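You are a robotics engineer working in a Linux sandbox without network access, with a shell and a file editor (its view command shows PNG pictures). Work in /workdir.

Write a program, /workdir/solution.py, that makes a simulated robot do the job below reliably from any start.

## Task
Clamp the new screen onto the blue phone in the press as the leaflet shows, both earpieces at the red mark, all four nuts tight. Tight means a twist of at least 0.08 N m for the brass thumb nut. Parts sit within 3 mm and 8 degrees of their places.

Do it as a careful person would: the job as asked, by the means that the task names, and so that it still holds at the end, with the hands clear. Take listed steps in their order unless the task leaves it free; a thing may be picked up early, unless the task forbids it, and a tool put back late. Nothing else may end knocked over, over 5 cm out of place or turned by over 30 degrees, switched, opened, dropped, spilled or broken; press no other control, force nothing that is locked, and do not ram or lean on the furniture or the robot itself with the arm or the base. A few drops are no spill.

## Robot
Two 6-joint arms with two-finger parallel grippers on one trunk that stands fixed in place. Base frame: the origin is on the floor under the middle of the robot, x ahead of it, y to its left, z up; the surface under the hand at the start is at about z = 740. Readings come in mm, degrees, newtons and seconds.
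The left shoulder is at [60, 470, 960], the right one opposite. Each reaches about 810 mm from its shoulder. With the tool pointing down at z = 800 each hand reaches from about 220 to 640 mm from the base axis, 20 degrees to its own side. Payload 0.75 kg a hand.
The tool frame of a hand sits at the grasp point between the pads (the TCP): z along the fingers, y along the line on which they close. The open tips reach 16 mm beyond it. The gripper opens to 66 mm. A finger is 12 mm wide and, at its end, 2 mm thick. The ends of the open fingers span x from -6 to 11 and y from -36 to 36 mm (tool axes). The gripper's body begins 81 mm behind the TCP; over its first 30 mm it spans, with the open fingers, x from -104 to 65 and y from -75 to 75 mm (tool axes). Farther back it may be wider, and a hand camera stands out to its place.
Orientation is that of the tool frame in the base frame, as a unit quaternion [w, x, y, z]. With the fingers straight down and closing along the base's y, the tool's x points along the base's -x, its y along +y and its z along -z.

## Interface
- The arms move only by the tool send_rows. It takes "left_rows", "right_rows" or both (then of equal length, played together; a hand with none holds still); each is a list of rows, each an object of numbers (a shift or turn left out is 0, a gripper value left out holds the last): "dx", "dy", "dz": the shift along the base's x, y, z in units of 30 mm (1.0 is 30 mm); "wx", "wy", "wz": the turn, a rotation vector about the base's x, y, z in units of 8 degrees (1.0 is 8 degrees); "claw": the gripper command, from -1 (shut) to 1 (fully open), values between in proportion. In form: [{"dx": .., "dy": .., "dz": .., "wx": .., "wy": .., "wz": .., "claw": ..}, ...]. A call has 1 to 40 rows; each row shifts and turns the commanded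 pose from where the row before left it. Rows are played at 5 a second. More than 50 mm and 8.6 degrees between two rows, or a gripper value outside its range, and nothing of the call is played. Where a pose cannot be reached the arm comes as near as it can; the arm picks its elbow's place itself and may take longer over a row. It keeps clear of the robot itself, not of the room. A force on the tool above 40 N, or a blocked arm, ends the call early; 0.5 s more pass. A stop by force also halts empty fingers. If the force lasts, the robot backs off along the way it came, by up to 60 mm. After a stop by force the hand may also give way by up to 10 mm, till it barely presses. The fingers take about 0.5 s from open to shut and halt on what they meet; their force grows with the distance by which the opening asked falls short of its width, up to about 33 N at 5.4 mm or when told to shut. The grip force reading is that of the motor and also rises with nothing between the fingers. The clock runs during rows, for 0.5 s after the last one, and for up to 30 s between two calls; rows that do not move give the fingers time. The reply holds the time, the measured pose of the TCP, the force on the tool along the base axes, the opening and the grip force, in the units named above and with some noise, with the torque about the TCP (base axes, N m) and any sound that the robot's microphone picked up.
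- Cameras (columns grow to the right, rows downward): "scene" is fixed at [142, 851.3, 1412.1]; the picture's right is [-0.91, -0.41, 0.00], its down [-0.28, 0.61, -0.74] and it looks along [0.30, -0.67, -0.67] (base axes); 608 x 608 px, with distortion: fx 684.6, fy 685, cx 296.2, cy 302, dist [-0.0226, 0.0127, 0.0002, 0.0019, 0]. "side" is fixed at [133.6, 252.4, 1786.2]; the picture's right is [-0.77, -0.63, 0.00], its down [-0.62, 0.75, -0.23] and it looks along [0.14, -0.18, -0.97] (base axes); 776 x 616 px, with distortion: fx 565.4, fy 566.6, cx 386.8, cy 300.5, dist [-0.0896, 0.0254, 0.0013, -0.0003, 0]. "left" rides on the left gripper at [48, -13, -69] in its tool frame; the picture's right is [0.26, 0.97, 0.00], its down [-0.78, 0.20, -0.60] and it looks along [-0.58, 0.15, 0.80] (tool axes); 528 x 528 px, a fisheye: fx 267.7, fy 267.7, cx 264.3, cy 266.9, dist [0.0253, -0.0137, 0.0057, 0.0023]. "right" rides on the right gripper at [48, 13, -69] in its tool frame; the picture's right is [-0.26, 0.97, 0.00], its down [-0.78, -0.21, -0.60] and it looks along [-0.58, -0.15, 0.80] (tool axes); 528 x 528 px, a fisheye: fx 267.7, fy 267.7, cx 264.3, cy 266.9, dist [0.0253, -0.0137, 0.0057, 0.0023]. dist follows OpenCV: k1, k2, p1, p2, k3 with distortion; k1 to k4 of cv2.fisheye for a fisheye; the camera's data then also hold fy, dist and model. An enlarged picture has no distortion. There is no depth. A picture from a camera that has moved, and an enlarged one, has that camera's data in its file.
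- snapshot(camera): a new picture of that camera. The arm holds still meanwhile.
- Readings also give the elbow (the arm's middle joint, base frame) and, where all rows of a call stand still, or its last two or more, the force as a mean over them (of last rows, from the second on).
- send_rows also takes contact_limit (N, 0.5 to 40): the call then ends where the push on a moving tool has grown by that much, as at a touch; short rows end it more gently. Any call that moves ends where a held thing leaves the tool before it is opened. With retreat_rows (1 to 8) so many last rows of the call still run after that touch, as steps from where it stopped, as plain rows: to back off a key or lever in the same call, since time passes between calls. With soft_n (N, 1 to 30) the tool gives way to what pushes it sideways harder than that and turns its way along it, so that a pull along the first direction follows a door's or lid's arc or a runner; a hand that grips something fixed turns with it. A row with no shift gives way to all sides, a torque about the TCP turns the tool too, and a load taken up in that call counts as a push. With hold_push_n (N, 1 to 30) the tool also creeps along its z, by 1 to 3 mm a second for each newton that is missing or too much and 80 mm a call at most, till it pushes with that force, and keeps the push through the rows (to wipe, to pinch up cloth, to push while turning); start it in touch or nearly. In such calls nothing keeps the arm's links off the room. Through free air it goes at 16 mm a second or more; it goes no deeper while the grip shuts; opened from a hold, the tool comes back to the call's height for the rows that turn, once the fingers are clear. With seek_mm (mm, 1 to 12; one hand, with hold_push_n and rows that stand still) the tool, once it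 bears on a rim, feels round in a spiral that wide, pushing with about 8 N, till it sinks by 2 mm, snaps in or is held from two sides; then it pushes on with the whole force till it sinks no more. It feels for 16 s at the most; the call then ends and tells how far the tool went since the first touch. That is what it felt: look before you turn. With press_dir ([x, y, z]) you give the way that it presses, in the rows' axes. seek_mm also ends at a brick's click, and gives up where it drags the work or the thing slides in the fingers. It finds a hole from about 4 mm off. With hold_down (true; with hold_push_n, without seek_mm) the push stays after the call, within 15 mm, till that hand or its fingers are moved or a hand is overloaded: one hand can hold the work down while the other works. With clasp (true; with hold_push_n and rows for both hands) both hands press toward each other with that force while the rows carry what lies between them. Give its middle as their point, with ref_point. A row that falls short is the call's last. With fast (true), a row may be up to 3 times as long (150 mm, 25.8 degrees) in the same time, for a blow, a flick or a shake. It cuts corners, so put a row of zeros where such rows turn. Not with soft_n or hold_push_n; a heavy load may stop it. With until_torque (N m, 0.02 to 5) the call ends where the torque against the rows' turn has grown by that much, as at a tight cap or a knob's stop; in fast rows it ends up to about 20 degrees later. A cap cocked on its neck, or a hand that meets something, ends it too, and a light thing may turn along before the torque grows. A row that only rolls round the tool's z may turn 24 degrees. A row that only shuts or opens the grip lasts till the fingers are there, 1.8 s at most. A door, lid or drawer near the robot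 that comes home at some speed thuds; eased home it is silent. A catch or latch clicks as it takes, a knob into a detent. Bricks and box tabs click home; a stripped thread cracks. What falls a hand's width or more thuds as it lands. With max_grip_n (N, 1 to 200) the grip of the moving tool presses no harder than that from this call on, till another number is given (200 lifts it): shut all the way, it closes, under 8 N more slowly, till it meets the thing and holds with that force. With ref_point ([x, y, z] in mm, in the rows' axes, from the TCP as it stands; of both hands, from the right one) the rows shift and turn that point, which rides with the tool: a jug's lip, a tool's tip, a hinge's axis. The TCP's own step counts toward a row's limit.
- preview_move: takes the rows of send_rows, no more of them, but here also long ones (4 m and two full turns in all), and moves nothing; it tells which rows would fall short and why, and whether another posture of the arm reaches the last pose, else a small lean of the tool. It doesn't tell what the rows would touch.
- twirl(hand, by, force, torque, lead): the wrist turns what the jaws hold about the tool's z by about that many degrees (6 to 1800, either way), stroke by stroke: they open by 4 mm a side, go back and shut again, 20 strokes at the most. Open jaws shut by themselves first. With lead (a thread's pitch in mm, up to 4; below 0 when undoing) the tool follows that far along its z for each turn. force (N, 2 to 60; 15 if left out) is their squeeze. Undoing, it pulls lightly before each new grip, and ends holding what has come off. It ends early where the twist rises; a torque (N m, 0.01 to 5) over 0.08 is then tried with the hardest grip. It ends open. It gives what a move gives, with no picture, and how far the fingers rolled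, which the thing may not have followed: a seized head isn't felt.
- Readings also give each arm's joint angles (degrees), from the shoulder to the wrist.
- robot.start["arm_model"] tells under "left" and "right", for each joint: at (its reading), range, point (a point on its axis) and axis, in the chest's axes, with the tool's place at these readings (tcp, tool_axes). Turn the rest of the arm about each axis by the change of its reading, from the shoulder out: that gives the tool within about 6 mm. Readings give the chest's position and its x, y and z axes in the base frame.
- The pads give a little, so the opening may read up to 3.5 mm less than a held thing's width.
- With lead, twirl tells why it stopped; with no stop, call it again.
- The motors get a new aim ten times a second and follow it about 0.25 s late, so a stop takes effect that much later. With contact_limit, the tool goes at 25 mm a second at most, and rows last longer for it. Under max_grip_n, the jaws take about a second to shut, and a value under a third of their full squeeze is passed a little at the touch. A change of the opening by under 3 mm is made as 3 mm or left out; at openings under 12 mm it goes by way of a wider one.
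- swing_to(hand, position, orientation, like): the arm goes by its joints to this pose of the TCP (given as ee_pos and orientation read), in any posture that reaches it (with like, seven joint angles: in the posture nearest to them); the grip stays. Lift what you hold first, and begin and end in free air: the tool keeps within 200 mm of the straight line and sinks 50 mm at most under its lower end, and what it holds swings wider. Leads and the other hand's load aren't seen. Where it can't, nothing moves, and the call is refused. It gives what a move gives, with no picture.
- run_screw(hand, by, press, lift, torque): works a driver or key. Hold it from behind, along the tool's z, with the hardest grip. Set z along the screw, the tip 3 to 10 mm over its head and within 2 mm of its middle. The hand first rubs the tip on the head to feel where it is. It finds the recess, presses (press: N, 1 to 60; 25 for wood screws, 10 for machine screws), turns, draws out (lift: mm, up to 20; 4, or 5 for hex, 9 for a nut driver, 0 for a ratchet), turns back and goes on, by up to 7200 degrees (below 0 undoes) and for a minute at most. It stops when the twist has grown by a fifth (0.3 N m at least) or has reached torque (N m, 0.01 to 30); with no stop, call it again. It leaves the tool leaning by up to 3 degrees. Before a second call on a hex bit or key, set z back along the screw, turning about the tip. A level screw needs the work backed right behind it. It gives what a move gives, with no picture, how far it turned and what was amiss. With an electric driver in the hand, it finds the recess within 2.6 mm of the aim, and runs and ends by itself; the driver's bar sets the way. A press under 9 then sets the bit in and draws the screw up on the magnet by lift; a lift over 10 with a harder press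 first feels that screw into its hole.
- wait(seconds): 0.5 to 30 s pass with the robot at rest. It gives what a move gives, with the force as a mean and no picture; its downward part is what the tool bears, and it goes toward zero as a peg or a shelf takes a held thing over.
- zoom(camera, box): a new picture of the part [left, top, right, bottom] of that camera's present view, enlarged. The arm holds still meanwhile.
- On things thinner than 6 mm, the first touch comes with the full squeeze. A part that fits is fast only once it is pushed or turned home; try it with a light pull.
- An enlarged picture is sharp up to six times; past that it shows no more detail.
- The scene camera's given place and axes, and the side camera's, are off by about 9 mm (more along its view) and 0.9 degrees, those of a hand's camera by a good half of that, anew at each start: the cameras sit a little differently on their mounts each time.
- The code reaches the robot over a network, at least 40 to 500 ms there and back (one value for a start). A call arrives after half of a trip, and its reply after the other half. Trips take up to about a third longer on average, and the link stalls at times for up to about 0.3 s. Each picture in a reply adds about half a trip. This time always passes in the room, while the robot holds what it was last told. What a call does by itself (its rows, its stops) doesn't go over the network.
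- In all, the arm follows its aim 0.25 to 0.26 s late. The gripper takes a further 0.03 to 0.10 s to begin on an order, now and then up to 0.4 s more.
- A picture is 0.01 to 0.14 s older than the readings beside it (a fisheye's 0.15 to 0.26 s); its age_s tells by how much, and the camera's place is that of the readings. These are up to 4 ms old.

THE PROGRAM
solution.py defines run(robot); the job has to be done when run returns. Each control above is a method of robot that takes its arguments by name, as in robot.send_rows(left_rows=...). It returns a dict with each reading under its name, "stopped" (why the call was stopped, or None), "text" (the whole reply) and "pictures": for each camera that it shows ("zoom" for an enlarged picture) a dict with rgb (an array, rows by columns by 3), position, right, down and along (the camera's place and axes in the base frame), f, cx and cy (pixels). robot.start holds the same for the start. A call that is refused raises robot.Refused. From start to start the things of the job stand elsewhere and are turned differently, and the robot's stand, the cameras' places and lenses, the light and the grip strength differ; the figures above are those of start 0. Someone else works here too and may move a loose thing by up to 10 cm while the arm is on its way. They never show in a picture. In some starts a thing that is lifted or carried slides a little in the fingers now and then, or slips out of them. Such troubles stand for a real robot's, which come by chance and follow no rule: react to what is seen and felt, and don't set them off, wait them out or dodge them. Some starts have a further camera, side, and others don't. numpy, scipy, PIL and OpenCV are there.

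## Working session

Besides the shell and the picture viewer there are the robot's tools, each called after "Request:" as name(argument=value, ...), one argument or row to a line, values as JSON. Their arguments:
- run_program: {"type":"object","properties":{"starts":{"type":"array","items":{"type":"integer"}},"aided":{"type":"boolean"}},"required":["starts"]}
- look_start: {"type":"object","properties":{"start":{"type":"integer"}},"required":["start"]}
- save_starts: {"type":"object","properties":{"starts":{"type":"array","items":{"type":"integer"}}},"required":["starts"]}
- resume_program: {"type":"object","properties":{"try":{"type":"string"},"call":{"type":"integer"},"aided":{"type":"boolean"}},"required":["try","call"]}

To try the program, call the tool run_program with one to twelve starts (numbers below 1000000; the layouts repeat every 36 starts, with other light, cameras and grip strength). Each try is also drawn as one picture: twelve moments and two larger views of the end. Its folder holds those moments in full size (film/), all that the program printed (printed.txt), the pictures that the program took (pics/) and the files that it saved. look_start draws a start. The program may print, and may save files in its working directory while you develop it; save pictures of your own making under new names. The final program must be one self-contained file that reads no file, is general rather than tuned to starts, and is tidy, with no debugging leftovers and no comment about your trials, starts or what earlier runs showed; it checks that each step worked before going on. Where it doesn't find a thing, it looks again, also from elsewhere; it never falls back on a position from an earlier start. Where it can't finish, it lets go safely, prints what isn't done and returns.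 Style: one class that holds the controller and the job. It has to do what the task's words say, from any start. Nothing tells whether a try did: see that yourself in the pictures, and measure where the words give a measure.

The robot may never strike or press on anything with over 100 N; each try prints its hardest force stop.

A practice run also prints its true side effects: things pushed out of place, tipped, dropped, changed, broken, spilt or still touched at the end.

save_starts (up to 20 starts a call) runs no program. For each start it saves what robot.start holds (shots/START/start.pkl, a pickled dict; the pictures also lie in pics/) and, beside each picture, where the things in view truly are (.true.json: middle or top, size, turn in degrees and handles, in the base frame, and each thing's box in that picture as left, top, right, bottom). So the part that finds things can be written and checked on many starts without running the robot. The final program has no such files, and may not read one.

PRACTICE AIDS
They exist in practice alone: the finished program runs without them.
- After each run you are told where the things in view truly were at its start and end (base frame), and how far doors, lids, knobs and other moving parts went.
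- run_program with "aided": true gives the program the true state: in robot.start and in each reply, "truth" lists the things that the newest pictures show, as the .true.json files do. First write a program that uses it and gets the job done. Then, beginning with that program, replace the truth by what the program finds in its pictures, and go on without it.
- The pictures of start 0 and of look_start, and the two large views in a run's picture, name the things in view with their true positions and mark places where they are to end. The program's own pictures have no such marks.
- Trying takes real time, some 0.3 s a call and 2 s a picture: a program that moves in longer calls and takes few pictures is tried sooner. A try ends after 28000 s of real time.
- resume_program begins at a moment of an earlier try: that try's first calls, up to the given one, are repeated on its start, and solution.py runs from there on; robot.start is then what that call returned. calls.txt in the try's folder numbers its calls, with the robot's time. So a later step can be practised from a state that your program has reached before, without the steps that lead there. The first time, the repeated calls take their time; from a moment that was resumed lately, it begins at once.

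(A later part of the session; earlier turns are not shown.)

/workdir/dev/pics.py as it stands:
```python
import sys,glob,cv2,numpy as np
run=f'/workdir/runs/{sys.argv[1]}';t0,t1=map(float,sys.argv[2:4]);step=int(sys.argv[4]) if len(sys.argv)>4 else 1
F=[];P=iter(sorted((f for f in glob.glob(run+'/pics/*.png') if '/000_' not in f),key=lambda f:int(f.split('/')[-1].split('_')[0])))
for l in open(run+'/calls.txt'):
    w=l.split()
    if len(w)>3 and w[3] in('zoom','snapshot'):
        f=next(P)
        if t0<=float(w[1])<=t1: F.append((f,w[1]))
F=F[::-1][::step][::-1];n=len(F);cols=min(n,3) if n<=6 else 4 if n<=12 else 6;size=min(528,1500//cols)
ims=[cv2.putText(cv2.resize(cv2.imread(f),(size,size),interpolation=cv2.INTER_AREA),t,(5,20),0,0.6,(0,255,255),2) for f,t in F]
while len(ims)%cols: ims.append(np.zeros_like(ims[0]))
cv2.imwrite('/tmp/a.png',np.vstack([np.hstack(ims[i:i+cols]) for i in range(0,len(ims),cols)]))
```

Request:
run_program(
  starts=[30,31,32,33,34,35,289,291,294,301,311,316],
)

```text
start 30: the program ran to its end; ended at 2152 s after 1455 calls; force stops 0; side effects: none; picture: runs/064_start30/film.png
truly, at the start (base frame, mm): screen press middle [464.0, 50.0, 772.0], turned -90.0 degrees; orange corner stop middle [287.0, 123.0, 752.0], turned 53.0 degrees; orange corner stop middle [345.0, 200.0, 752.0], turned -91.0 degrees; orange corner stop middle [336.0, -44.0, 752.0], turned -118.0 degrees; orange corner stop middle [300.0, 63.0, 752.0], turned -6.0 degrees; green rubber pad middle [583.0, 388.0, 754.0], turned -98.0 degrees; open blue phone middle [570.0, 303.0, 757.0], turned -98.0 degrees; white screen bezel middle [558.0, 218.0, 754.0], turned -98.0 degrees; new phone screen middle [573.0, -113.0, 754.0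], turned -93.0 degrees; yellow rubber pad middle [568.0, -199.0, 756.0], turned -93.0 degrees; pressure plate middle [563.0, -285.0, 758.0], turned -93.0 degrees; red clamp bar middle [360.0, -316.0, 745.0], turned 166.0 degrees; red clamp bar middle [308.0, -146.0, 745.0], turned 78.0 degrees; brass thumb nut middle [425.0, -67.0, 747.0], turned -62.0 degrees; brass thumb nut middle [392.0, -156.0, 747.0], turned 19.0 degrees; brass thumb nut middle [415.0, -202.0, 747.0], turned -113.0 degrees
truly, at the end (base frame, mm): screen press middle [442.0, 45.0, 772.0], turned -79.0 degrees; orange corner stop middle [510.0, 27.0, 766.0], turned -78.0 degrees; orange corner stop middle [374.0, 63.0, 766.0], turned 101.0 degrees; orange corner stop middle [386.0, 2.0, 766.0], turned -168.0 degrees; orange corner stop middle [498.0, 87.0, 766.0], turned 11.0 degrees; green rubber pad middle [441.0, 45.0, 755.0], turned 102.0 degrees; open blue phone middle [441.0, 45.0, 761.0], turned -79.0 degrees; white screen bezel middle [441.0, 44.0, 765.0], turned 101.0 degrees; new phone screen middle [442.0, 46.0, 767.0], turned -79.0 degrees; yellow rubber pad middle [442.0, 45.0, 772.0], turned 101.0 degrees; pressure plate middle [441.0, 45.0, 779.0], turned 101.0 degrees; red clamp bar middle [412.0, 38.0, 789.0], turned -79.0 degrees; red clamp bar middle [472.0, 51.0, 789.0], turned -79.0 degrees; brass thumb nut middle [480.0, 7.0, 803.0], turned -51.0 degrees; brass thumb nut middle [421.0, -4.0, 803.0], turned 18.0 degrees; brass thumb nut middle [463.0, 94.0, 803.0], turned -120.0 degrees
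the corner stop is not where it was; looking again
the right arm was stopped: stopped in row 3 (right hand): the held thing left the tool; the commanded pose is now the measured one; looking again
The screen is clamped onto the phone, and all four nuts are tight.

start 31: the program ran to its end; ended at 2033 s after 1239 calls; force stops 0; side effects: none; picture: runs/064_start31/film.png
truly, at the start (base frame, mm): screen press middle [417.0, 44.0, 772.0], turned 86.0 degrees; orange corner stop middle [569.0, 0.0, 752.0], turned 16.0 degrees; orange corner stop middle [306.0, 238.0, 752.0], turned -3.0 degrees; orange corner stop middle [628.0, 120.0, 752.0], turned -33.0 degrees; orange corner stop middle [344.0, 324.0, 752.0], turned 126.0 degrees; green rubber pad middle [490.0, 383.0, 754.0], turned -85.0 degrees; open blue phone middle [498.0, 297.0, 757.0], turned -85.0 degrees; white screen bezel middle [506.0, 212.0, 754.0], turned -85.0 degrees; new phone screen middle [558.0, -94.0, 754.0], turned -91.0 degrees; yellow rubber pad middle [557.0, -180.0, 756.0], turned -91.0 degrees; pressure plate middle [555.0, -266.0, 758.0], turned -91.0 degrees; red clamp bar middle [327.0, -114.0, 745.0], turned -99.0 degrees; red clamp bar middle [349.0, -315.0, 745.0], turned 56.0 degrees; brass thumb nut middle [285.0, 48.0, 747.0], turned -143.0 degrees; brass thumb nut middle [435.0, -148.0, 747.0], turned -59.0 degrees; brass thumb nut middle [402.0, -86.0, 747.0], turned 172.0 degrees
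truly, at the end (base frame, mm): screen press middle [388.0, 25.0, 772.0], turned 98.0 degrees; orange corner stop middle [321.0, 47.0, 766.0], turned 99.0 degrees; orange corner stop middle [330.0, -14.0, 766.0], turned -172.0 degrees; orange corner stop middle [455.0, 4.0, 766.0], turned -81.0 degrees; orange corner stop middle [446.0, 65.0, 766.0], turned 8.0 degrees; green rubber pad middle [387.0, 26.0, 755.0], turned 99.0 degrees; open blue phone middle [388.0, 26.0, 761.0], turned 98.0 degrees; white screen bezel middle [387.0, 25.0, 765.0], turned 98.0 degrees; new phone screen middle [388.0, 26.0, 767.0], turned 98.0 degrees; yellow rubber pad middle [388.0, 25.0, 771.0], turned 98.0 degrees; pressure plate middle [388.0, 26.0, 779.0], turned -82.0 degrees; red clamp bar middle [359.0, 21.0, 789.0], turned 98.0 degrees; red clamp bar middle [417.0, 30.0, 789.0], turned -82.0 degrees; brass thumb nut middle [352.0, 65.0, 803.0], turned 47.0 degrees; brass thumb nut middle [424.0, -14.0, 803.0], turned 135.0 degrees; brass thumb nut middle [364.0, -22.0, 803.0], turned -11.0 degrees
the clamp bar is not where it was; looking again
The screen is clamped onto the phone, and all four nuts are tight.

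start 32: the program ran to its end; ended at 2505 s after 1352 calls; force stops 0; side effects: none; picture: runs/064_start32/film.png
truly, at the start (base frame, mm): screen press middle [472.0, 158.0, 772.0], turned -93.0 degrees; orange corner stop middle [347.0, 282.0, 752.0], turned -169.0 degrees; orange corner stop middle [339.0, 418.0, 752.0], turned -8.0 degrees; orange corner stop middle [622.0, 197.0, 752.0], turned 46.0 degrees; orange corner stop middle [346.0, 177.0, 752.0], turned -113.0 degrees; green rubber pad middle [534.0, 481.0, 754.0], turned -94.0 degrees; open blue phone middle [528.0, 396.0, 757.0], turned -94.0 degrees; white screen bezel middle [523.0, 310.0, 754.0], turned -94.0 degrees; new phone screen middle [565.0, -30.0, 754.0], turned -91.0 degrees; yellow rubber pad middle [564.0, -116.0, 756.0], turned -91.0 degrees; pressure plate middle [562.0, -202.0, 758.0], turned -91.0 degrees; red clamp bar middle [427.0, -59.0, 745.0], turned -79.0 degrees; red clamp bar middle [336.0, -113.0, 745.0], turned 84.0 degrees; brass thumb nut middle [351.0, -6.0, 747.0], turned 6.0 degrees; brass thumb nut middle [280.0, 10.0, 747.0], turned 137.0 degrees; brass thumb nut middle [380.0, -202.0, 747.0], turned -87.0 degrees
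truly, at the end (base frame, mm): screen press middle [446.0, 134.0, 772.0], turned -95.0 degrees; orange corner stop middle [380.0, 109.0, 766.0], turned 176.0 degrees; orange corner stop middle [506.0, 98.0, 766.0], turned -94.0 degrees; orange corner stop middle [386.0, 170.0, 766.0], turned 85.0 degrees; orange corner stop middle [511.0, 159.0, 766.0], turned -6.0 degrees; green rubber pad middle [446.0, 134.0, 755.0], turned 85.0 degrees; open blue phone middle [446.0, 134.0, 761.0], turned -95.0 degrees; white screen bezel middle [446.0, 134.0, 765.0], turned 85.0 degrees; new phone screen middle [445.0, 134.0, 767.0], turned -96.0 degrees; yellow rubber pad middle [445.0, 134.0, 772.0], turned -96.0 degrees; pressure plate middle [445.0, 135.0, 779.0], turned -95.0 degrees; red clamp bar middle [416.0, 137.0, 789.0], turned 85.0 degrees; red clamp bar middle [475.0, 131.0, 789.0], turned -95.0 degrees; brass thumb nut middle [420.0, 181.0, 803.0], turned -11.0 degrees; brass thumb nut middle [472.0, 88.0, 803.0], turned 124.0 degrees; brass thumb nut middle [412.0, 93.0, 803.0], turned -104.0 degrees
The screen is clamped onto the phone, and all four nuts are tight.

start 33: the program ran to its end; ended at 1118 s after 630 calls; force stops 0; side effects: none; picture: runs/064_start33/film.png
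truly, at the start (base frame, mm): screen press middle [514.0, 150.0, 772.0], turned -90.0 degrees; orange corner stop middle [660.0, 232.0, 752.0], turned 8.0 degrees; orange corner stop middle [382.0, 423.0, 752.0], turned 42.0 degrees; orange corner stop middle [348.0, 319.0, 752.0], turned -130.0 degrees; orange corner stop middle [348.0, 488.0, 752.0], turned 123.0 degrees; green rubber pad middle [546.0, 490.0, 754.0], turned -85.0 degrees; open blue phone middle [553.0, 404.0, 757.0], turned -85.0 degrees; white screen bezel middle [561.0, 319.0, 754.0], turned -85.0 degrees; new phone screen middle [609.0, 1.0, 754.0], turned -87.0 degrees; yellow rubber pad middle [613.0, -85.0, 756.0], turned -87.0 degrees; pressure plate middle [617.0, -171.0, 758.0], turned -87.0 degrees; red clamp bar middle [366.0, 33.0, 745.0], turned 92.0 degrees; red clamp bar middle [366.0, -196.0, 745.0], turned -120.0 degrees; brass thumb nut middle [496.0, -10.0, 747.0], turned 75.0 degrees; brass thumb nut middle [422.0, 1.0, 747.0], turned 35.0 degrees; brass thumb nut middle [407.0, -89.0, 747.0], turned 142.0 degrees
truly, at the end (base frame, mm): screen press middle [397.0, 6.0, 772.0], turned -103.0 degrees; orange corner stop middle [452.0, -39.0, 766.0], turned -103.0 degrees; orange corner stop middle [329.0, -10.0, 766.0], turned 164.0 degrees; orange corner stop middle [343.0, 50.0, 766.0], turned 78.0 degrees; orange corner stop middle [466.0, 21.0, 766.0], turned -13.0 degrees; green rubber pad middle [397.0, 5.0, 755.0], turned -103.0 degrees; open blue phone middle [397.0, 5.0, 761.0], turned -103.0 degrees; white screen bezel middle [398.0, 5.0, 765.0], turned -103.0 degrees; new phone screen middle [621.0, -15.0, 754.0], turned -80.0 degrees; yellow rubber pad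 middle [613.0, -85.0, 756.0], turned -87.0 degrees; pressure plate middle [617.0, -171.0, 758.0], turned -87.0 degrees; red clamp bar middle [492.0, -183.0, 745.0], turned 89.0 degrees; red clamp bar middle [366.0, -196.0, 745.0], turned -120.0 degrees; brass thumb nut middle [449.0, -195.0, 747.0], turned 71.0 degrees; brass thumb nut middle [359.0, -120.0, 747.0], turned 34.0 degrees; brass thumb nut middle [400.0, -226.0, 747.0], turned 138.0 degrees
the left arm was stopped: stopped in row 3 (left hand): the held thing left the tool; the commanded pose is now the measured one; looking again
Stopped because there is no way to get the screen into the press. Not done: fitting the screen, fitting the yellow pad, fitting the pressure plate, fitting the clamp bars, fitting the thumb nuts, tightening the nuts, putting the press back.

start 34: the program ran to its end; ended at 2071 s after 1319 calls; force stops 1, the hardest at 40 N; side effects: none; picture: runs/064_start34/film.png
truly, at the start (base frame, mm): screen press middle [503.0, 35.0, 772.0], turned -88.0 degrees; orange corner stop middle [349.0, 29.0, 752.0], turned 40.0 degrees; orange corner stop middle [278.0, 238.0, 752.0], turned 111.0 degrees; orange corner stop middle [293.0, 123.0, 752.0], turned 47.0 degrees; orange corner stop middle [315.0, 392.0, 752.0], turned 98.0 degrees; green rubber pad middle [442.0, 351.0, 754.0], turned -86.0 degrees; open blue phone middle [447.0, 265.0, 757.0], turned -86.0 degrees; white screen bezel middle [453.0, 179.0, 754.0], turned -86.0 degrees; new phone screen middle [556.0, -132.0, 754.0], turned -96.0 degrees; yellow rubber pad middle [547.0, -218.0, 756.0], turned -96.0 degrees; pressure plate middle [539.0, -303.0, 758.0], turned -96.0 degrees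; red clamp bar middle [325.0, -105.0, 745.0], turned -87.0 degrees; red clamp bar middle [305.0, -332.0, 745.0], turned -95.0 degrees; brass thumb nut middle [385.0, -217.0, 747.0], turned 179.0 degrees; brass thumb nut middle [420.0, -88.0, 747.0], turned -98.0 degrees; brass thumb nut middle [379.0, -271.0, 747.0], turned 106.0 degrees
truly, at the end (base frame, mm): screen press middle [506.0, 36.0, 772.0], turned -73.0 degrees; orange corner stop middle [575.0, 26.0, 766.0], turned -73.0 degrees; orange corner stop middle [436.0, 47.0, 766.0], turned 107.0 degrees; orange corner stop middle [455.0, -12.0, 766.0], turned -162.0 degrees; orange corner stop middle [557.0, 84.0, 766.0], turned 18.0 degrees; green rubber pad middle [506.0, 36.0, 755.0], turned 108.0 degrees; open blue phone middle [505.0, 37.0, 761.0], turned -73.0 degrees; white screen bezel middle [507.0, 36.0, 765.0], turned -72.0 degrees; new phone screen middle [505.0, 36.0, 767.0], turned -73.0 degrees; yellow rubber pad middle [505.0, 37.0, 771.0], turned 107.0 degrees; pressure plate middle [506.0, 36.0, 779.0], turned 108.0 degrees; red clamp bar middle [477.0, 27.0, 789.0], turned -72.0 degrees; red clamp bar middle [534.0, 45.0, 789.0], turned 107.0 degrees; brass thumb nut middle [490.0, -15.0, 803.0], turned -160.0 degrees; brass thumb nut middle [548.0, 3.0, 803.0], turned -94.0 degrees; brass thumb nut middle [464.0, 69.0, 803.0], turned 122.0 degrees
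the left arm was stopped: stopped in row 3 (left hand): the force on the tool passed its limit at 40 N (the readings are from after the stop); the commanded pose is now the measured one; looking again
The screen is clamped onto the phone, and all four nuts are tight.

start 35: the program ran to its end; ended at 2089 s after 1196 calls; force stops 0; side effects: press nut3 on the floor; picture: runs/064_start35/film.png
truly, at the start (base frame, mm): screen press middle [452.0, 39.0, 772.0], turned -86.0 degrees; orange corner stop middle [311.0, -5.0, 752.0], turned -162.0 degrees; orange corner stop middle [269.0, -104.0, 752.0], turned 33.0 degrees; orange corner stop middle [403.0, 357.0, 752.0], turned 21.0 degrees; orange corner stop middle [337.0, 297.0, 752.0], turned 60.0 degrees; green rubber pad middle [566.0, 373.0, 754.0], turned -91.0 degrees; open blue phone middle [564.0, 287.0, 757.0], turned -91.0 degrees; white screen bezel middle [562.0, 201.0, 754.0], turned -91.0 degrees; new phone screen middle [541.0, -133.0, 754.0], turned -89.0 degrees; yellow rubber pad middle [543.0, -219.0, 756.0], turned -89.0 degrees; pressure plate middle [544.0, -305.0, 758.0], turned -89.0 degrees; red clamp bar middle [414.0, 212.0, 745.0], turned -55.0 degrees; red clamp bar middle [336.0, -278.0, 745.0], turned -25.0 degrees; brass thumb nut middle [341.0, -128.0, 747.0], turned -20.0 degrees; brass thumb nut middle [408.0, -107.0, 747.0], turned -112.0 degrees; brass thumb nut middle [393.0, -177.0, 747.0], turned -49.0 degrees
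truly, at the end (base frame, mm): screen press middle [400.0, 11.0, 772.0], turned -98.0 degrees; orange corner stop middle [458.0, -29.0, 766.0], turned -97.0 degrees; orange corner stop middle [333.0, -10.0, 766.0], turned 171.0 degrees; orange corner stop middle [342.0, 50.0, 766.0], turned 82.0 degrees; orange corner stop middle [467.0, 32.0, 766.0], turned -9.0 degrees; green rubber pad middle [400.0, 11.0, 755.0], turned 82.0 degrees; open blue phone middle [400.0, 11.0, 761.0], turned -98.0 degrees; white screen bezel middle [400.0, 11.0, 765.0], turned 82.0 degrees; new phone screen middle [400.0, 10.0, 767.0], turned 82.0 degrees; yellow rubber pad middle [400.0, 12.0, 772.0], turned 82.0 degrees; pressure plate middle [400.0, 11.0, 779.0], turned -98.0 degrees; red clamp bar middle [370.0, 16.0, 789.0], turned -98.0 degrees; red clamp bar middle [430.0, 6.0, 789.0], turned -98.0 degrees; brass thumb nut middle [423.0, -37.0, 809.0], turned -18.0 degrees; brass thumb nut middle [436.0, 50.0, 809.0], turned -140.0 degrees; brass thumb nut middle [364.0, -28.0, 809.0], turned -63.0 degrees
the yellow pad is not in its place; looking again
the left arm does not reach; looking again
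the yellow pad has slipped; looking again
the thumb nut has slipped; looking again
the thumb nut is not to be found; looking again
Stopped because the thumb nut is not to be found. Not done: fitting the thumb nuts, tightening the nuts, putting the press back.

start 289: the program ran to its end; ended at 2560 s after 1388 calls; force stops 0; side effects: none; picture: runs/064_start289/film.png
truly, at the start (base frame, mm): screen press middle [465.0, 55.0, 772.0], turned 88.0 degrees; orange corner stop middle [285.0, 391.0, 752.0], turned -97.0 degrees; orange corner stop middle [362.0, 326.0, 752.0], turned -169.0 degrees; orange corner stop middle [401.0, 206.0, 752.0], turned 124.0 degrees; orange corner stop middle [289.0, 197.0, 752.0], turned 169.0 degrees; green rubber pad middle [532.0, 368.0, 754.0], turned -81.0 degrees; open blue phone middle [546.0, 283.0, 757.0], turned -81.0 degrees; white screen bezel middle [559.0, 198.0, 754.0], turned -81.0 degrees; new phone screen middle [527.0, -89.0, 754.0], turned -80.0 degrees; yellow rubber pad middle [542.0, -173.0, 756.0], turned -80.0 degrees; pressure plate middle [557.0, -258.0, 758.0], turned -80.0 degrees; red clamp bar middle [280.0, -296.0, 745.0], turned 95.0 degrees; red clamp bar middle [352.0, -310.0, 745.0], turned -96.0 degrees; brass thumb nut middle [363.0, -86.0, 747.0], turned 153.0 degrees; brass thumb nut middle [322.0, -157.0, 747.0], turned 174.0 degrees; brass thumb nut middle [293.0, -54.0, 747.0], turned 147.0 degrees
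truly, at the end (base frame, mm): screen press middle [431.0, 55.0, 772.0], turned 88.0 degrees; orange corner stop middle [493.0, 22.0, 766.0], turned -92.0 degrees; orange corner stop middle [370.0, 89.0, 766.0], turned 89.0 degrees; orange corner stop middle [367.0, 28.0, 766.0], turned 176.0 degrees; orange corner stop middle [495.0, 83.0, 766.0], turned -2.0 degrees; green rubber pad middle [431.0, 55.0, 755.0], turned 88.0 degrees; open blue phone middle [431.0, 55.0, 761.0], turned 87.0 degrees; white screen bezel middle [431.0, 55.0, 765.0], turned -92.0 degrees; new phone screen middle [431.0, 55.0, 767.0], turned 87.0 degrees; yellow rubber pad middle [431.0, 56.0, 772.0], turned -93.0 degrees; pressure plate middle [431.0, 56.0, 779.0], turned -93.0 degrees; red clamp bar middle [462.0, 54.0, 789.0], turned -92.0 degrees; red clamp bar middle [401.0, 57.0, 789.0], turned -93.0 degrees; brass thumb nut middle [463.0, 98.0, 803.0], turned -48.0 degrees; brass thumb nut middle [403.0, 101.0, 803.0], turned -30.0 degrees; brass thumb nut middle [459.0, 10.0, 803.0], turned 25.0 degrees
the right arm was stopped: stopped in row 6 (right hand): the held thing left the tool; the commanded pose is now the measured one; looking again
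The screen is clamped onto the phone, and all four nuts are tight.

start 291: the program ran to its end; ended at 2617 s after 1575 calls; force stops 1, the hardest at 40 N; side effects: none; picture: runs/064_start291/film.png
truly, at the start (base frame, mm): screen press middle [559.0, 93.0, 772.0], turned -97.0 degrees; orange corner stop middle [440.0, 408.0, 752.0], turned -8.0 degrees; orange corner stop middle [403.0, 34.0, 752.0], turned 164.0 degrees; orange corner stop middle [388.0, 469.0, 752.0], turned -123.0 degrees; orange corner stop middle [399.0, 100.0, 752.0], turned 45.0 degrees; green rubber pad middle [634.0, 429.0, 754.0], turned -102.0 degrees; open blue phone middle [616.0, 345.0, 757.0], turned -102.0 degrees; white screen bezel middle [597.0, 261.0, 754.0], turned -102.0 degrees; new phone screen middle [564.0, -44.0, 754.0], turned -90.0 degrees; yellow rubber pad middle [564.0, -130.0, 756.0], turned -90.0 degrees; pressure plate middle [564.0, -216.0, 758.0], turned -90.0 degrees; red clamp bar middle [370.0, 218.0, 745.0], turned -72.0 degrees; red clamp bar middle [557.0, -294.0, 745.0], turned 170.0 degrees; brass thumb nut middle [405.0, -42.0, 747.0], turned 112.0 degrees; brass thumb nut middle [322.0, -46.0, 747.0], turned 97.0 degrees; brass thumb nut middle [430.0, -98.0, 747.0], turned -57.0 degrees
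truly, at the end (base frame, mm): screen press middle [540.0, 102.0, 772.0], turned -81.0 degrees; orange corner stop middle [597.0, 142.0, 766.0], turned 10.0 degrees; orange corner stop middle [473.0, 122.0, 766.0], turned 100.0 degrees; orange corner stop middle [482.0, 62.0, 766.0], turned -171.0 degrees; orange corner stop middle [607.0, 82.0, 766.0], turned -80.0 degrees; green rubber pad middle [540.0, 102.0, 755.0], turned 99.0 degrees; open blue phone middle [540.0, 103.0, 761.0], turned -81.0 degrees; white screen bezel middle [541.0, 101.0, 765.0], turned -81.0 degrees; new phone screen middle [540.0, 102.0, 767.0], turned -81.0 degrees; yellow rubber pad middle [540.0, 101.0, 772.0], turned -81.0 degrees; pressure plate middle [539.0, 102.0, 779.0], turned -80.0 degrees; red clamp bar middle [570.0, 107.0, 789.0], turned -81.0 degrees; red clamp bar middle [510.0, 98.0, 789.0], turned -81.0 degrees; brass thumb nut middle [503.0, 141.0, 803.0], turned 117.0 degrees; brass thumb nut middle [517.0, 54.0, 803.0], turned 110.0 degrees; brass thumb nut middle [577.0, 63.0, 803.0], turned -57.0 degrees
the thumb nut is not where it was; looking again
the left arm was stopped: stopped in row 3 (left hand): the force on the tool passed its limit at 40 N (the readings are from after the stop); the commanded pose is now the measured one; looking again
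The screen is clamped onto the phone, and all four nuts are tight.

start 294: the program ran to its end; ended at 2235 s after 1524 calls; force stops 2, the hardest at 40 N; side effects: none; picture: runs/064_start294/film.png
truly, at the start (base frame, mm): screen press middle [533.0, 53.0, 772.0], turned -90.0 degrees; orange corner stop middle [382.0, 322.0, 752.0], turned 145.0 degrees; orange corner stop middle [481.0, 288.0, 752.0], turned -91.0 degrees; orange corner stop middle [400.0, 52.0, 752.0], turned -73.0 degrees; orange corner stop middle [389.0, 233.0, 752.0], turned 137.0 degrees; green rubber pad middle [618.0, 365.0, 754.0], turned -85.0 degrees; open blue phone middle [626.0, 279.0, 757.0], turned -85.0 degrees; white screen bezel middle [633.0, 193.0, 754.0], turned -85.0 degrees; new phone screen middle [603.0, -97.0, 754.0], turned -99.0 degrees; yellow rubber pad middle [589.0, -182.0, 756.0], turned -99.0 degrees; pressure plate middle [575.0, -267.0, 758.0], turned -99.0 degrees; red clamp bar middle [371.0, 154.0, 745.0], turned -155.0 degrees; red clamp bar middle [395.0, -361.0, 745.0], turned -178.0 degrees; brass thumb nut middle [331.0, 39.0, 747.0], turned 78.0 degrees; brass thumb nut middle [398.0, -30.0, 747.0], turned 99.0 degrees; brass thumb nut middle [411.0, -238.0, 747.0], turned -113.0 degrees
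truly, at the end (base frame, mm): screen press middle [518.0, 52.0, 772.0], turned -92.0 degrees; orange corner stop middle [456.0, 86.0, 766.0], turned 89.0 degrees; orange corner stop middle [582.0, 81.0, 766.0], turned -2.0 degrees; orange corner stop middle [580.0, 19.0, 766.0], turned -91.0 degrees; orange corner stop middle [454.0, 24.0, 766.0], turned 177.0 degrees; green rubber pad middle [518.0, 52.0, 755.0], turned -92.0 degrees; open blue phone middle [518.0, 52.0, 761.0], turned -93.0 degrees; white screen bezel middle [518.0, 53.0, 765.0], turned -93.0 degrees; new phone screen middle [518.0, 52.0, 767.0], turned -92.0 degrees; yellow rubber pad middle [518.0, 53.0, 772.0], turned -92.0 degrees; pressure plate middle [518.0, 52.0, 779.0], turned 88.0 degrees; red clamp bar middle [548.0, 51.0, 789.0], turned -92.0 degrees; red clamp bar middle [488.0, 54.0, 789.0], turned -92.0 degrees; brass thumb nut middle [550.0, 95.0, 803.0], turned 74.0 degrees; brass thumb nut middle [490.0, 98.0, 803.0], turned 93.0 degrees; brass thumb nut middle [546.0, 7.0, 803.0], turned -109.0 degrees
the left arm was stopped: stopped in row 9 (left hand): the held thing left the tool; the commanded pose is now the measured one; looking again
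the yellow pad is not where it was; looking again
the pressure plate is not where it was; looking again
the left arm was stopped: stopped in row 2 (left hand): the force on the tool passed its limit at 40 N (the readings are from after the stop); the commanded pose is now the measured one; looking again
the left arm was stopped: stopped in row 3 (left hand): the force on the tool passed its limit at 40 N (the readings are from after the stop); the commanded pose is now the measured one; looking again
The screen is clamped onto the phone, and all four nuts are tight.

start 301: the program ran to its end; ended at 2385 s after 1445 calls; force stops 1, the hardest at 40 N; side effects: none; picture: runs/064_start301/film.png
truly, at the start (base frame, mm): screen press middle [538.0, -17.0, 772.0], turned -91.0 degrees; orange corner stop middle [405.0, 305.0, 752.0], turned 56.0 degrees; orange corner stop middle [392.0, 212.0, 752.0], turned 102.0 degrees; orange corner stop middle [374.0, 65.0, 752.0], turned -127.0 degrees; orange corner stop middle [436.0, 104.0, 752.0], turned -73.0 degrees; green rubber pad middle [578.0, 304.0, 754.0], turned -76.0 degrees; open blue phone middle [599.0, 221.0, 757.0], turned -76.0 degrees; white screen bezel middle [621.0, 138.0, 754.0], turned -76.0 degrees; new phone screen middle [623.0, -166.0, 754.0], turned -106.0 degrees; yellow rubber pad middle [600.0, -249.0, 756.0], turned -106.0 degrees; pressure plate middle [576.0, -332.0, 758.0], turned -106.0 degrees; red clamp bar middle [366.0, -128.0, 745.0], turned -101.0 degrees; red clamp bar middle [373.0, -390.0, 745.0], turned -19.0 degrees; brass thumb nut middle [441.0, -164.0, 747.0], turned -155.0 degrees; brass thumb nut middle [323.0, -215.0, 747.0], turned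 -81.0 degrees; brass thumb nut middle [330.0, -284.0, 747.0], turned 104.0 degrees
truly, at the end (base frame, mm): screen press middle [507.0, -12.0, 772.0], turned -89.0 degrees; orange corner stop middle [443.0, 17.0, 766.0], turned 92.0 degrees; orange corner stop middle [571.0, -41.0, 766.0], turned -89.0 degrees; orange corner stop middle [569.0, 20.0, 766.0], turned 2.0 degrees; orange corner stop middle [444.0, -44.0, 766.0], turned -179.0 degrees; green rubber pad middle [507.0, -12.0, 755.0], turned -88.0 degrees; open blue phone middle [507.0, -11.0, 761.0], turned -89.0 degrees; white screen bezel middle [507.0, -13.0, 765.0], turned -89.0 degrees; new phone screen middle [506.0, -12.0, 767.0], turned -89.0 degrees; yellow rubber pad middle [506.0, -12.0, 771.0], turned -89.0 degrees; pressure plate middle [506.0, -13.0, 779.0], turned 91.0 degrees; red clamp bar middle [536.0, -12.0, 789.0], turned -89.0 degrees; red clamp bar middle [477.0, -14.0, 789.0], turned 91.0 degrees; brass thumb nut middle [536.0, 33.0, 803.0], turned -148.0 degrees; brass thumb nut middle [478.0, -57.0, 803.0], turned -79.0 degrees; brass thumb nut middle [476.0, 31.0, 803.0], turned 87.0 degrees
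the right arm was stopped: stopped in row 5 (right hand): the held thing left the tool; the commanded pose is now the measured one; looking again
the corner stop is not where it was; looking again
the right arm was stopped: stopped in row 4 (right hand): the force on the tool passed its limit at 40 N (the readings are from after the stop); the commanded pose is now the measured one; looking again
The screen is clamped onto the phone, and all four nuts are tight.

start 311: the program ran to its end; ended at 435 s after 224 calls; force stops 0; side effects: none; picture: runs/064_start311/film.png
truly, at the start (base frame, mm): screen press middle [517.0, 163.0, 772.0], turned -92.0 degrees; orange corner stop middle [678.0, 125.0, 752.0], turned 3.0 degrees; orange corner stop middle [445.0, 321.0, 752.0], turned 11.0 degrees; orange corner stop middle [433.0, 384.0, 752.0], turned 106.0 degrees; orange corner stop middle [349.0, 245.0, 752.0], turned 37.0 degrees; green rubber pad middle [604.0, 480.0, 754.0], turned -98.0 degrees; open blue phone middle [592.0, 395.0, 757.0], turned -98.0 degrees; white screen bezel middle [581.0, 309.0, 754.0], turned -98.0 degrees; new phone screen middle [572.0, 21.0, 754.0], turned -92.0 degrees; yellow rubber pad middle [569.0, -65.0, 756.0], turned -92.0 degrees; pressure plate middle [566.0, -151.0, 758.0], turned -92.0 degrees; red clamp bar middle [361.0, -21.0, 745.0], turned 60.0 degrees; red clamp bar middle [419.0, -240.0, 745.0], turned 36.0 degrees; brass thumb nut middle [438.0, 23.0, 747.0], turned 173.0 degrees; brass thumb nut middle [427.0, -44.0, 747.0], turned 85.0 degrees; brass thumb nut middle [447.0, -134.0, 747.0], turned -104.0 degrees
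truly, at the end (base frame, mm): screen press middle [469.0, 154.0, 772.0], turned -68.0 degrees; orange corner stop middle [675.0, 49.0, 752.0], turned 8.0 degrees; orange corner stop middle [422.0, 102.0, 766.0], turned -157.0 degrees; orange corner stop middle [538.0, 149.0, 766.0], turned -68.0 degrees; orange corner stop middle [515.0, 206.0, 766.0], turned 22.0 degrees; green rubber pad middle [604.0, 480.0, 754.0], turned -98.0 degrees; open blue phone middle [592.0, 395.0, 757.0], turned -98.0 degrees; white screen bezel middle [581.0, 309.0, 754.0], turned -98.0 degrees; new phone screen middle [572.0, 21.0, 754.0], turned -92.0 degrees; yellow rubber pad middle [569.0, -65.0, 756.0], turned -92.0 degrees; pressure plate middle [566.0, -151.0, 758.0], turned -92.0 degrees; red clamp bar middle [361.0, -21.0, 745.0], turned 60.0 degrees; red clamp bar middle [419.0, -240.0, 745.0], turned 36.0 degrees; brass thumb nut middle [438.0, 23.0, 747.0], turned 173.0 degrees; brass thumb nut middle [427.0, -44.0, 747.0], turned 85.0 degrees; brass thumb nut middle [447.0, -134.0, 747.0], turned -104.0 degrees
the corner stop is not where it was; looking again
Stopped because there is no way to get the corner stop into the press. Not done: fitting the corner stops, fitting the green pad, fitting the phone, fitting the bezel, fitting the screen, fitting the yellow pad, fitting the pressure plate, fitting the clamp bars, fitting the thumb nuts, tightening the nuts, putting the press back.

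start 316: the program ran to its end; ended at 2415 s after 1614 calls; force stops 1, the hardest at 40 N; side effects: none; picture: runs/064_start316/film.png
truly, at the start (base frame, mm): screen press middle [549.0, 140.0, 772.0], turned -90.0 degrees; orange corner stop middle [312.0, 110.0, 752.0], turned -58.0 degrees; orange corner stop middle [430.0, 295.0, 752.0], turned -112.0 degrees; orange corner stop middle [358.0, 308.0, 752.0], turned 169.0 degrees; orange corner stop middle [422.0, 372.0, 752.0], turned -59.0 degrees; green rubber pad middle [563.0, 481.0, 754.0], turned -82.0 degrees; open blue phone middle [576.0, 396.0, 757.0], turned -82.0 degrees; white screen bezel middle [588.0, 311.0, 754.0], turned -82.0 degrees; new phone screen middle [628.0, -16.0, 754.0], turned -104.0 degrees; yellow rubber pad middle [607.0, -99.0, 756.0], turned -104.0 degrees; pressure plate middle [587.0, -183.0, 758.0], turned -104.0 degrees; red clamp bar middle [381.0, 159.0, 745.0], turned -76.0 degrees; red clamp bar middle [360.0, -126.0, 745.0], turned 178.0 degrees; brass thumb nut middle [454.0, -17.0, 747.0], turned 178.0 degrees; brass thumb nut middle [399.0, 42.0, 747.0], turned -172.0 degrees; brass thumb nut middle [412.0, -74.0, 747.0], turned 30.0 degrees
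truly, at the end (base frame, mm): screen press middle [532.0, 144.0, 772.0], turned -106.0 degrees; orange corner stop middle [463.0, 132.0, 766.0], turned 166.0 degrees; orange corner stop middle [602.0, 157.0, 766.0], turned -14.0 degrees; orange corner stop middle [585.0, 98.0, 766.0], turned -106.0 degrees; orange corner stop middle [480.0, 191.0, 766.0], turned 74.0 degrees; green rubber pad middle [532.0, 144.0, 755.0], turned -106.0 degrees; open blue phone middle [533.0, 144.0, 761.0], turned -106.0 degrees; white screen bezel middle [533.0, 144.0, 765.0], turned -106.0 degrees; new phone screen middle [533.0, 144.0, 767.0], turned -106.0 degrees; yellow rubber pad middle [533.0, 144.0, 772.0], turned 74.0 degrees; pressure plate middle [533.0, 144.0, 779.0], turned -105.0 degrees; red clamp bar middle [562.0, 136.0, 789.0], turned -106.0 degrees; red clamp bar middle [504.0, 152.0, 789.0], turned -106.0 degrees; brass thumb nut middle [549.0, 94.0, 803.0], turned 141.0 degrees; brass thumb nut middle [515.0, 195.0, 803.0], turned 156.0 degrees; brass thumb nut middle [573.0, 179.0, 803.0], turned 14.0 degrees
the left arm was stopped: stopped in row 2 (left hand): the force on the tool passed its limit at 40 N (the readings are from after the stop); the commanded pose is now the measured one; looking again
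The screen is clamped onto the phone, and all four nuts are tight.
```

```bash
cd /workdir; ls runs/064_start35/pics | wc -l; grep -n 'snapshot\|zoom' runs/064_start35/calls.txt | awk '{print $2}' | tr '\n' ' ' | cut -c1-1500; echo; python3 dev/pics.py 064_start35 110 215
```

```text
512
9.6 19.7 26.5 35.4 43.4 52.7 59.3 69.2 80.8 87.3 92.7 102.3 110.8 116.5 122.6 129.3 135.8 142.6 154.2 160.9 167.7 174.6 195.6 210.0 241.8 284.5 295.4 307.4 314.7 315.1 333.5 337.5 352.0 360.1 366.6 366.9 378.1 402.5 419.6 432.5 436.5 444.6 452.9 459.1 459.5 479.4 483.5 498.2 507.5 517.1 517.5 544.2 548.2 564.9 575.6 583.9 584.3 595.4 599.4 609.8 616.7 623.1 623.5 646.7 650.8 659.5 670.9 679.4 679.7 706.4 710.9 714.9 731.5 746.3 752.0 752.4 766.9 771.0 780.0 787.0 793.0 793.4 813.0 817.8 821.9 830.9 841.1 846.0 860.5 868.8 876.9 877.2 900.7 905.5 910.1 914.8 942.0 946.6 951.7 956.4 1022.0 1026.0 1030.5 1041.5 1058.6 1066.7 1067.1 1087.6 1092.1 1096.6 1101.5 1116.1 1121.0 1126.2 1130.7 1131.8 1132.3 1144.0 1155.5 1162.0 1162.4 1190.2 1194.2 1206.9 1215.8 1221.0 1221.4 1233.3 1237.3 1249.3 1259.7 1265.8 1266.1 1275.7 1279.8 1290.5 1304.5 1308.9 1309.3 1320.7 1324.7 1331.3 1341.8 1346.9 1347.2 1360.0 1364.0 1373.5 1382.7 1411.7 1426.0 1430.9 1431.3 1446.7 1450.6 1466.3 1475.8 1505.9 1516.5 1521.1 1521.5 1536.0 1547.2 1560.2 1565.6 1570.1 1574.9 1582.0 1586.6 1591.4 1600.5 1606.4 1611.4 1615.9 1620.5 1630.4 1635.2 1639.7 1644.7 1650.6 1654.7 1658.6 1668.1 1674.0 1679.0 1683.5 1688.1 1697.9 1702.7 1707.2 1712.0 1717.9 1722.4 1726.3 1735.7 1742.6 1747.7 1752.1 1757.2 1766.9 1771.6 1776.2 1780.9 1786.9 1796.5 1807.3 1811.5 1822.5 1832.0 1836.6 1841.3 1848.2 1852.8 1857.5 1866.6 1871.2 1878.0 1883.0 1887.5 1892.2 1902.1 1906.9 1911.3 1916.4 1922.5 1926.6 1931.2 1940.8 1946.8 1951.8 19
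```

View /workdir/runs/064_start35/film.png

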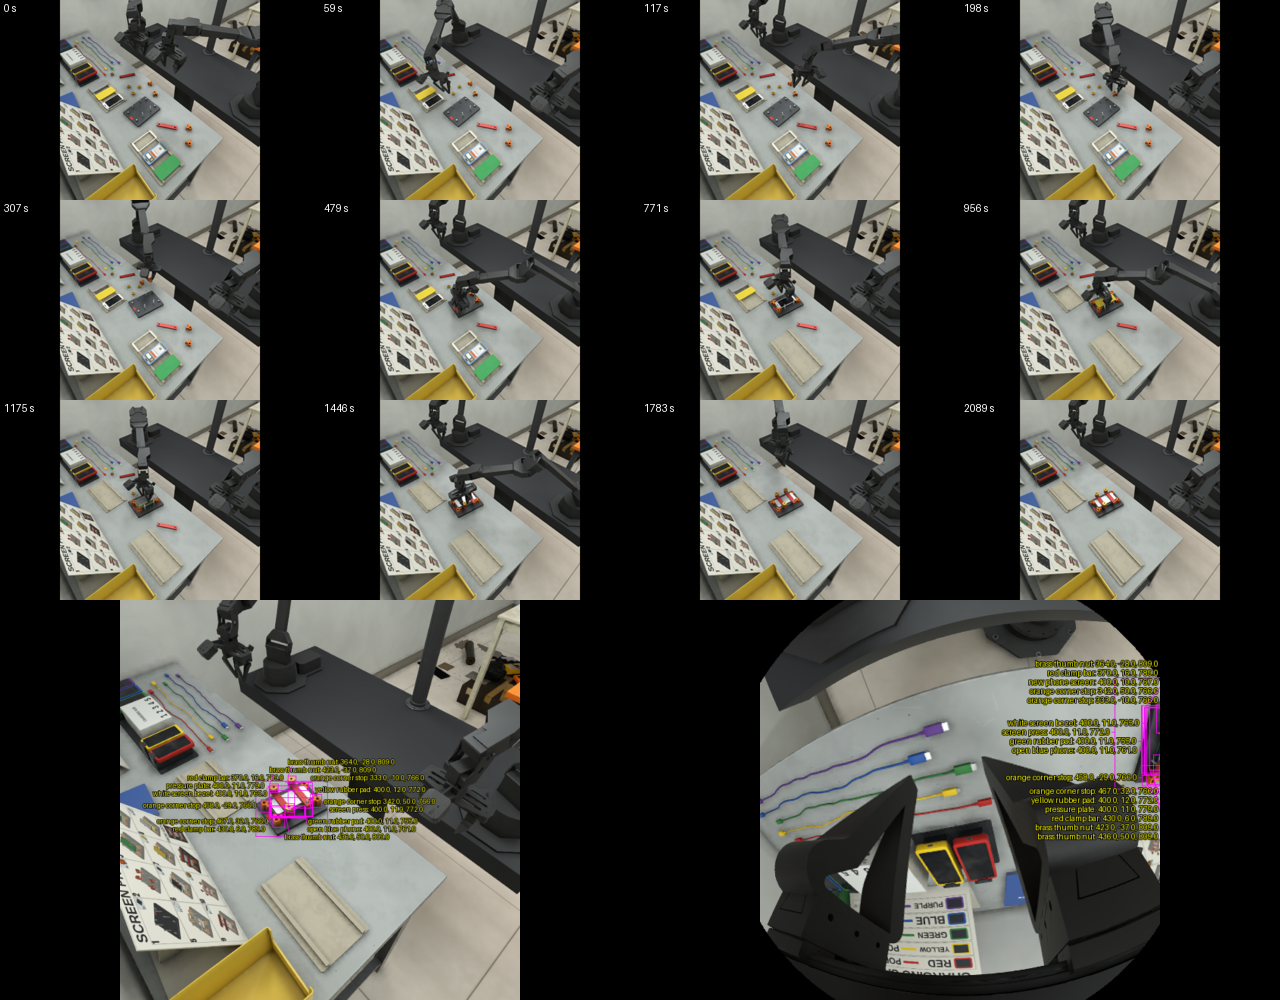

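View /tmp/a.png

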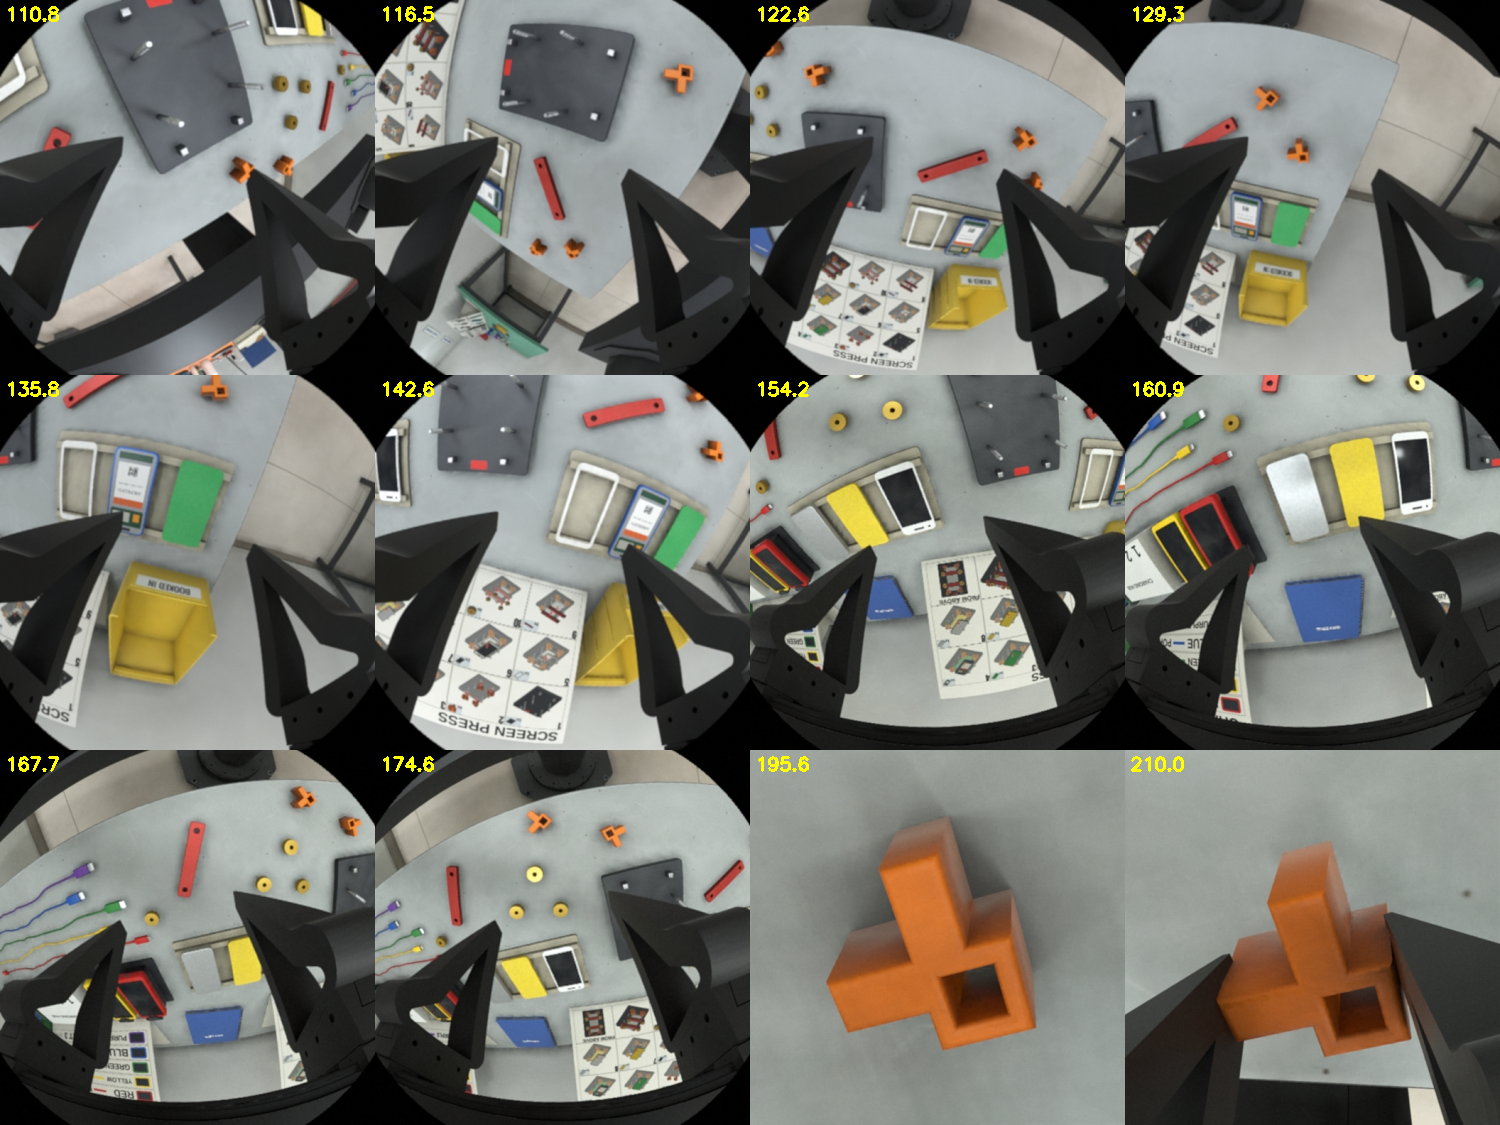

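```bash
cd /workdir; python3 dev/pics.py 064_start35 740 1070; cp /tmp/a.png /tmp/b.png; python3 dev/pics.py 064_start35 1440 1580; awk '$2>1520 && $2<1562' runs/064_start35/calls.txt | cut -c1-100 | head -30
```

```text
872 1520.9 s send_rows
873 1521.1 s zoom
874 1521.5 s snapshot
875 1523.3 s send_rows
876 1524.4 s send_rows
877 1525.7 s send_rows
878 1527.1 s send_rows
879 1528.6 s send_rows
880 1529.6 s send_rows
881 1532.7 s send_rows
882 1535.8 s send_rows
883 1536.0 s zoom
884 1538.6 s send_rows
885 1539.9 s send_rows
886 1541.0 s send_rows
887 1543.8 s send_rows
888 1546.9 s send_rows
889 1547.2 s zoom
890 1548.4 s send_rows
891 1549.8 s send_rows
892 1551.9 s send_rows
893 1553.5 s send_rows
894 1554.4 s swing_to
895 1559.9 s send_rows
896 1560.2 s snapshot
```

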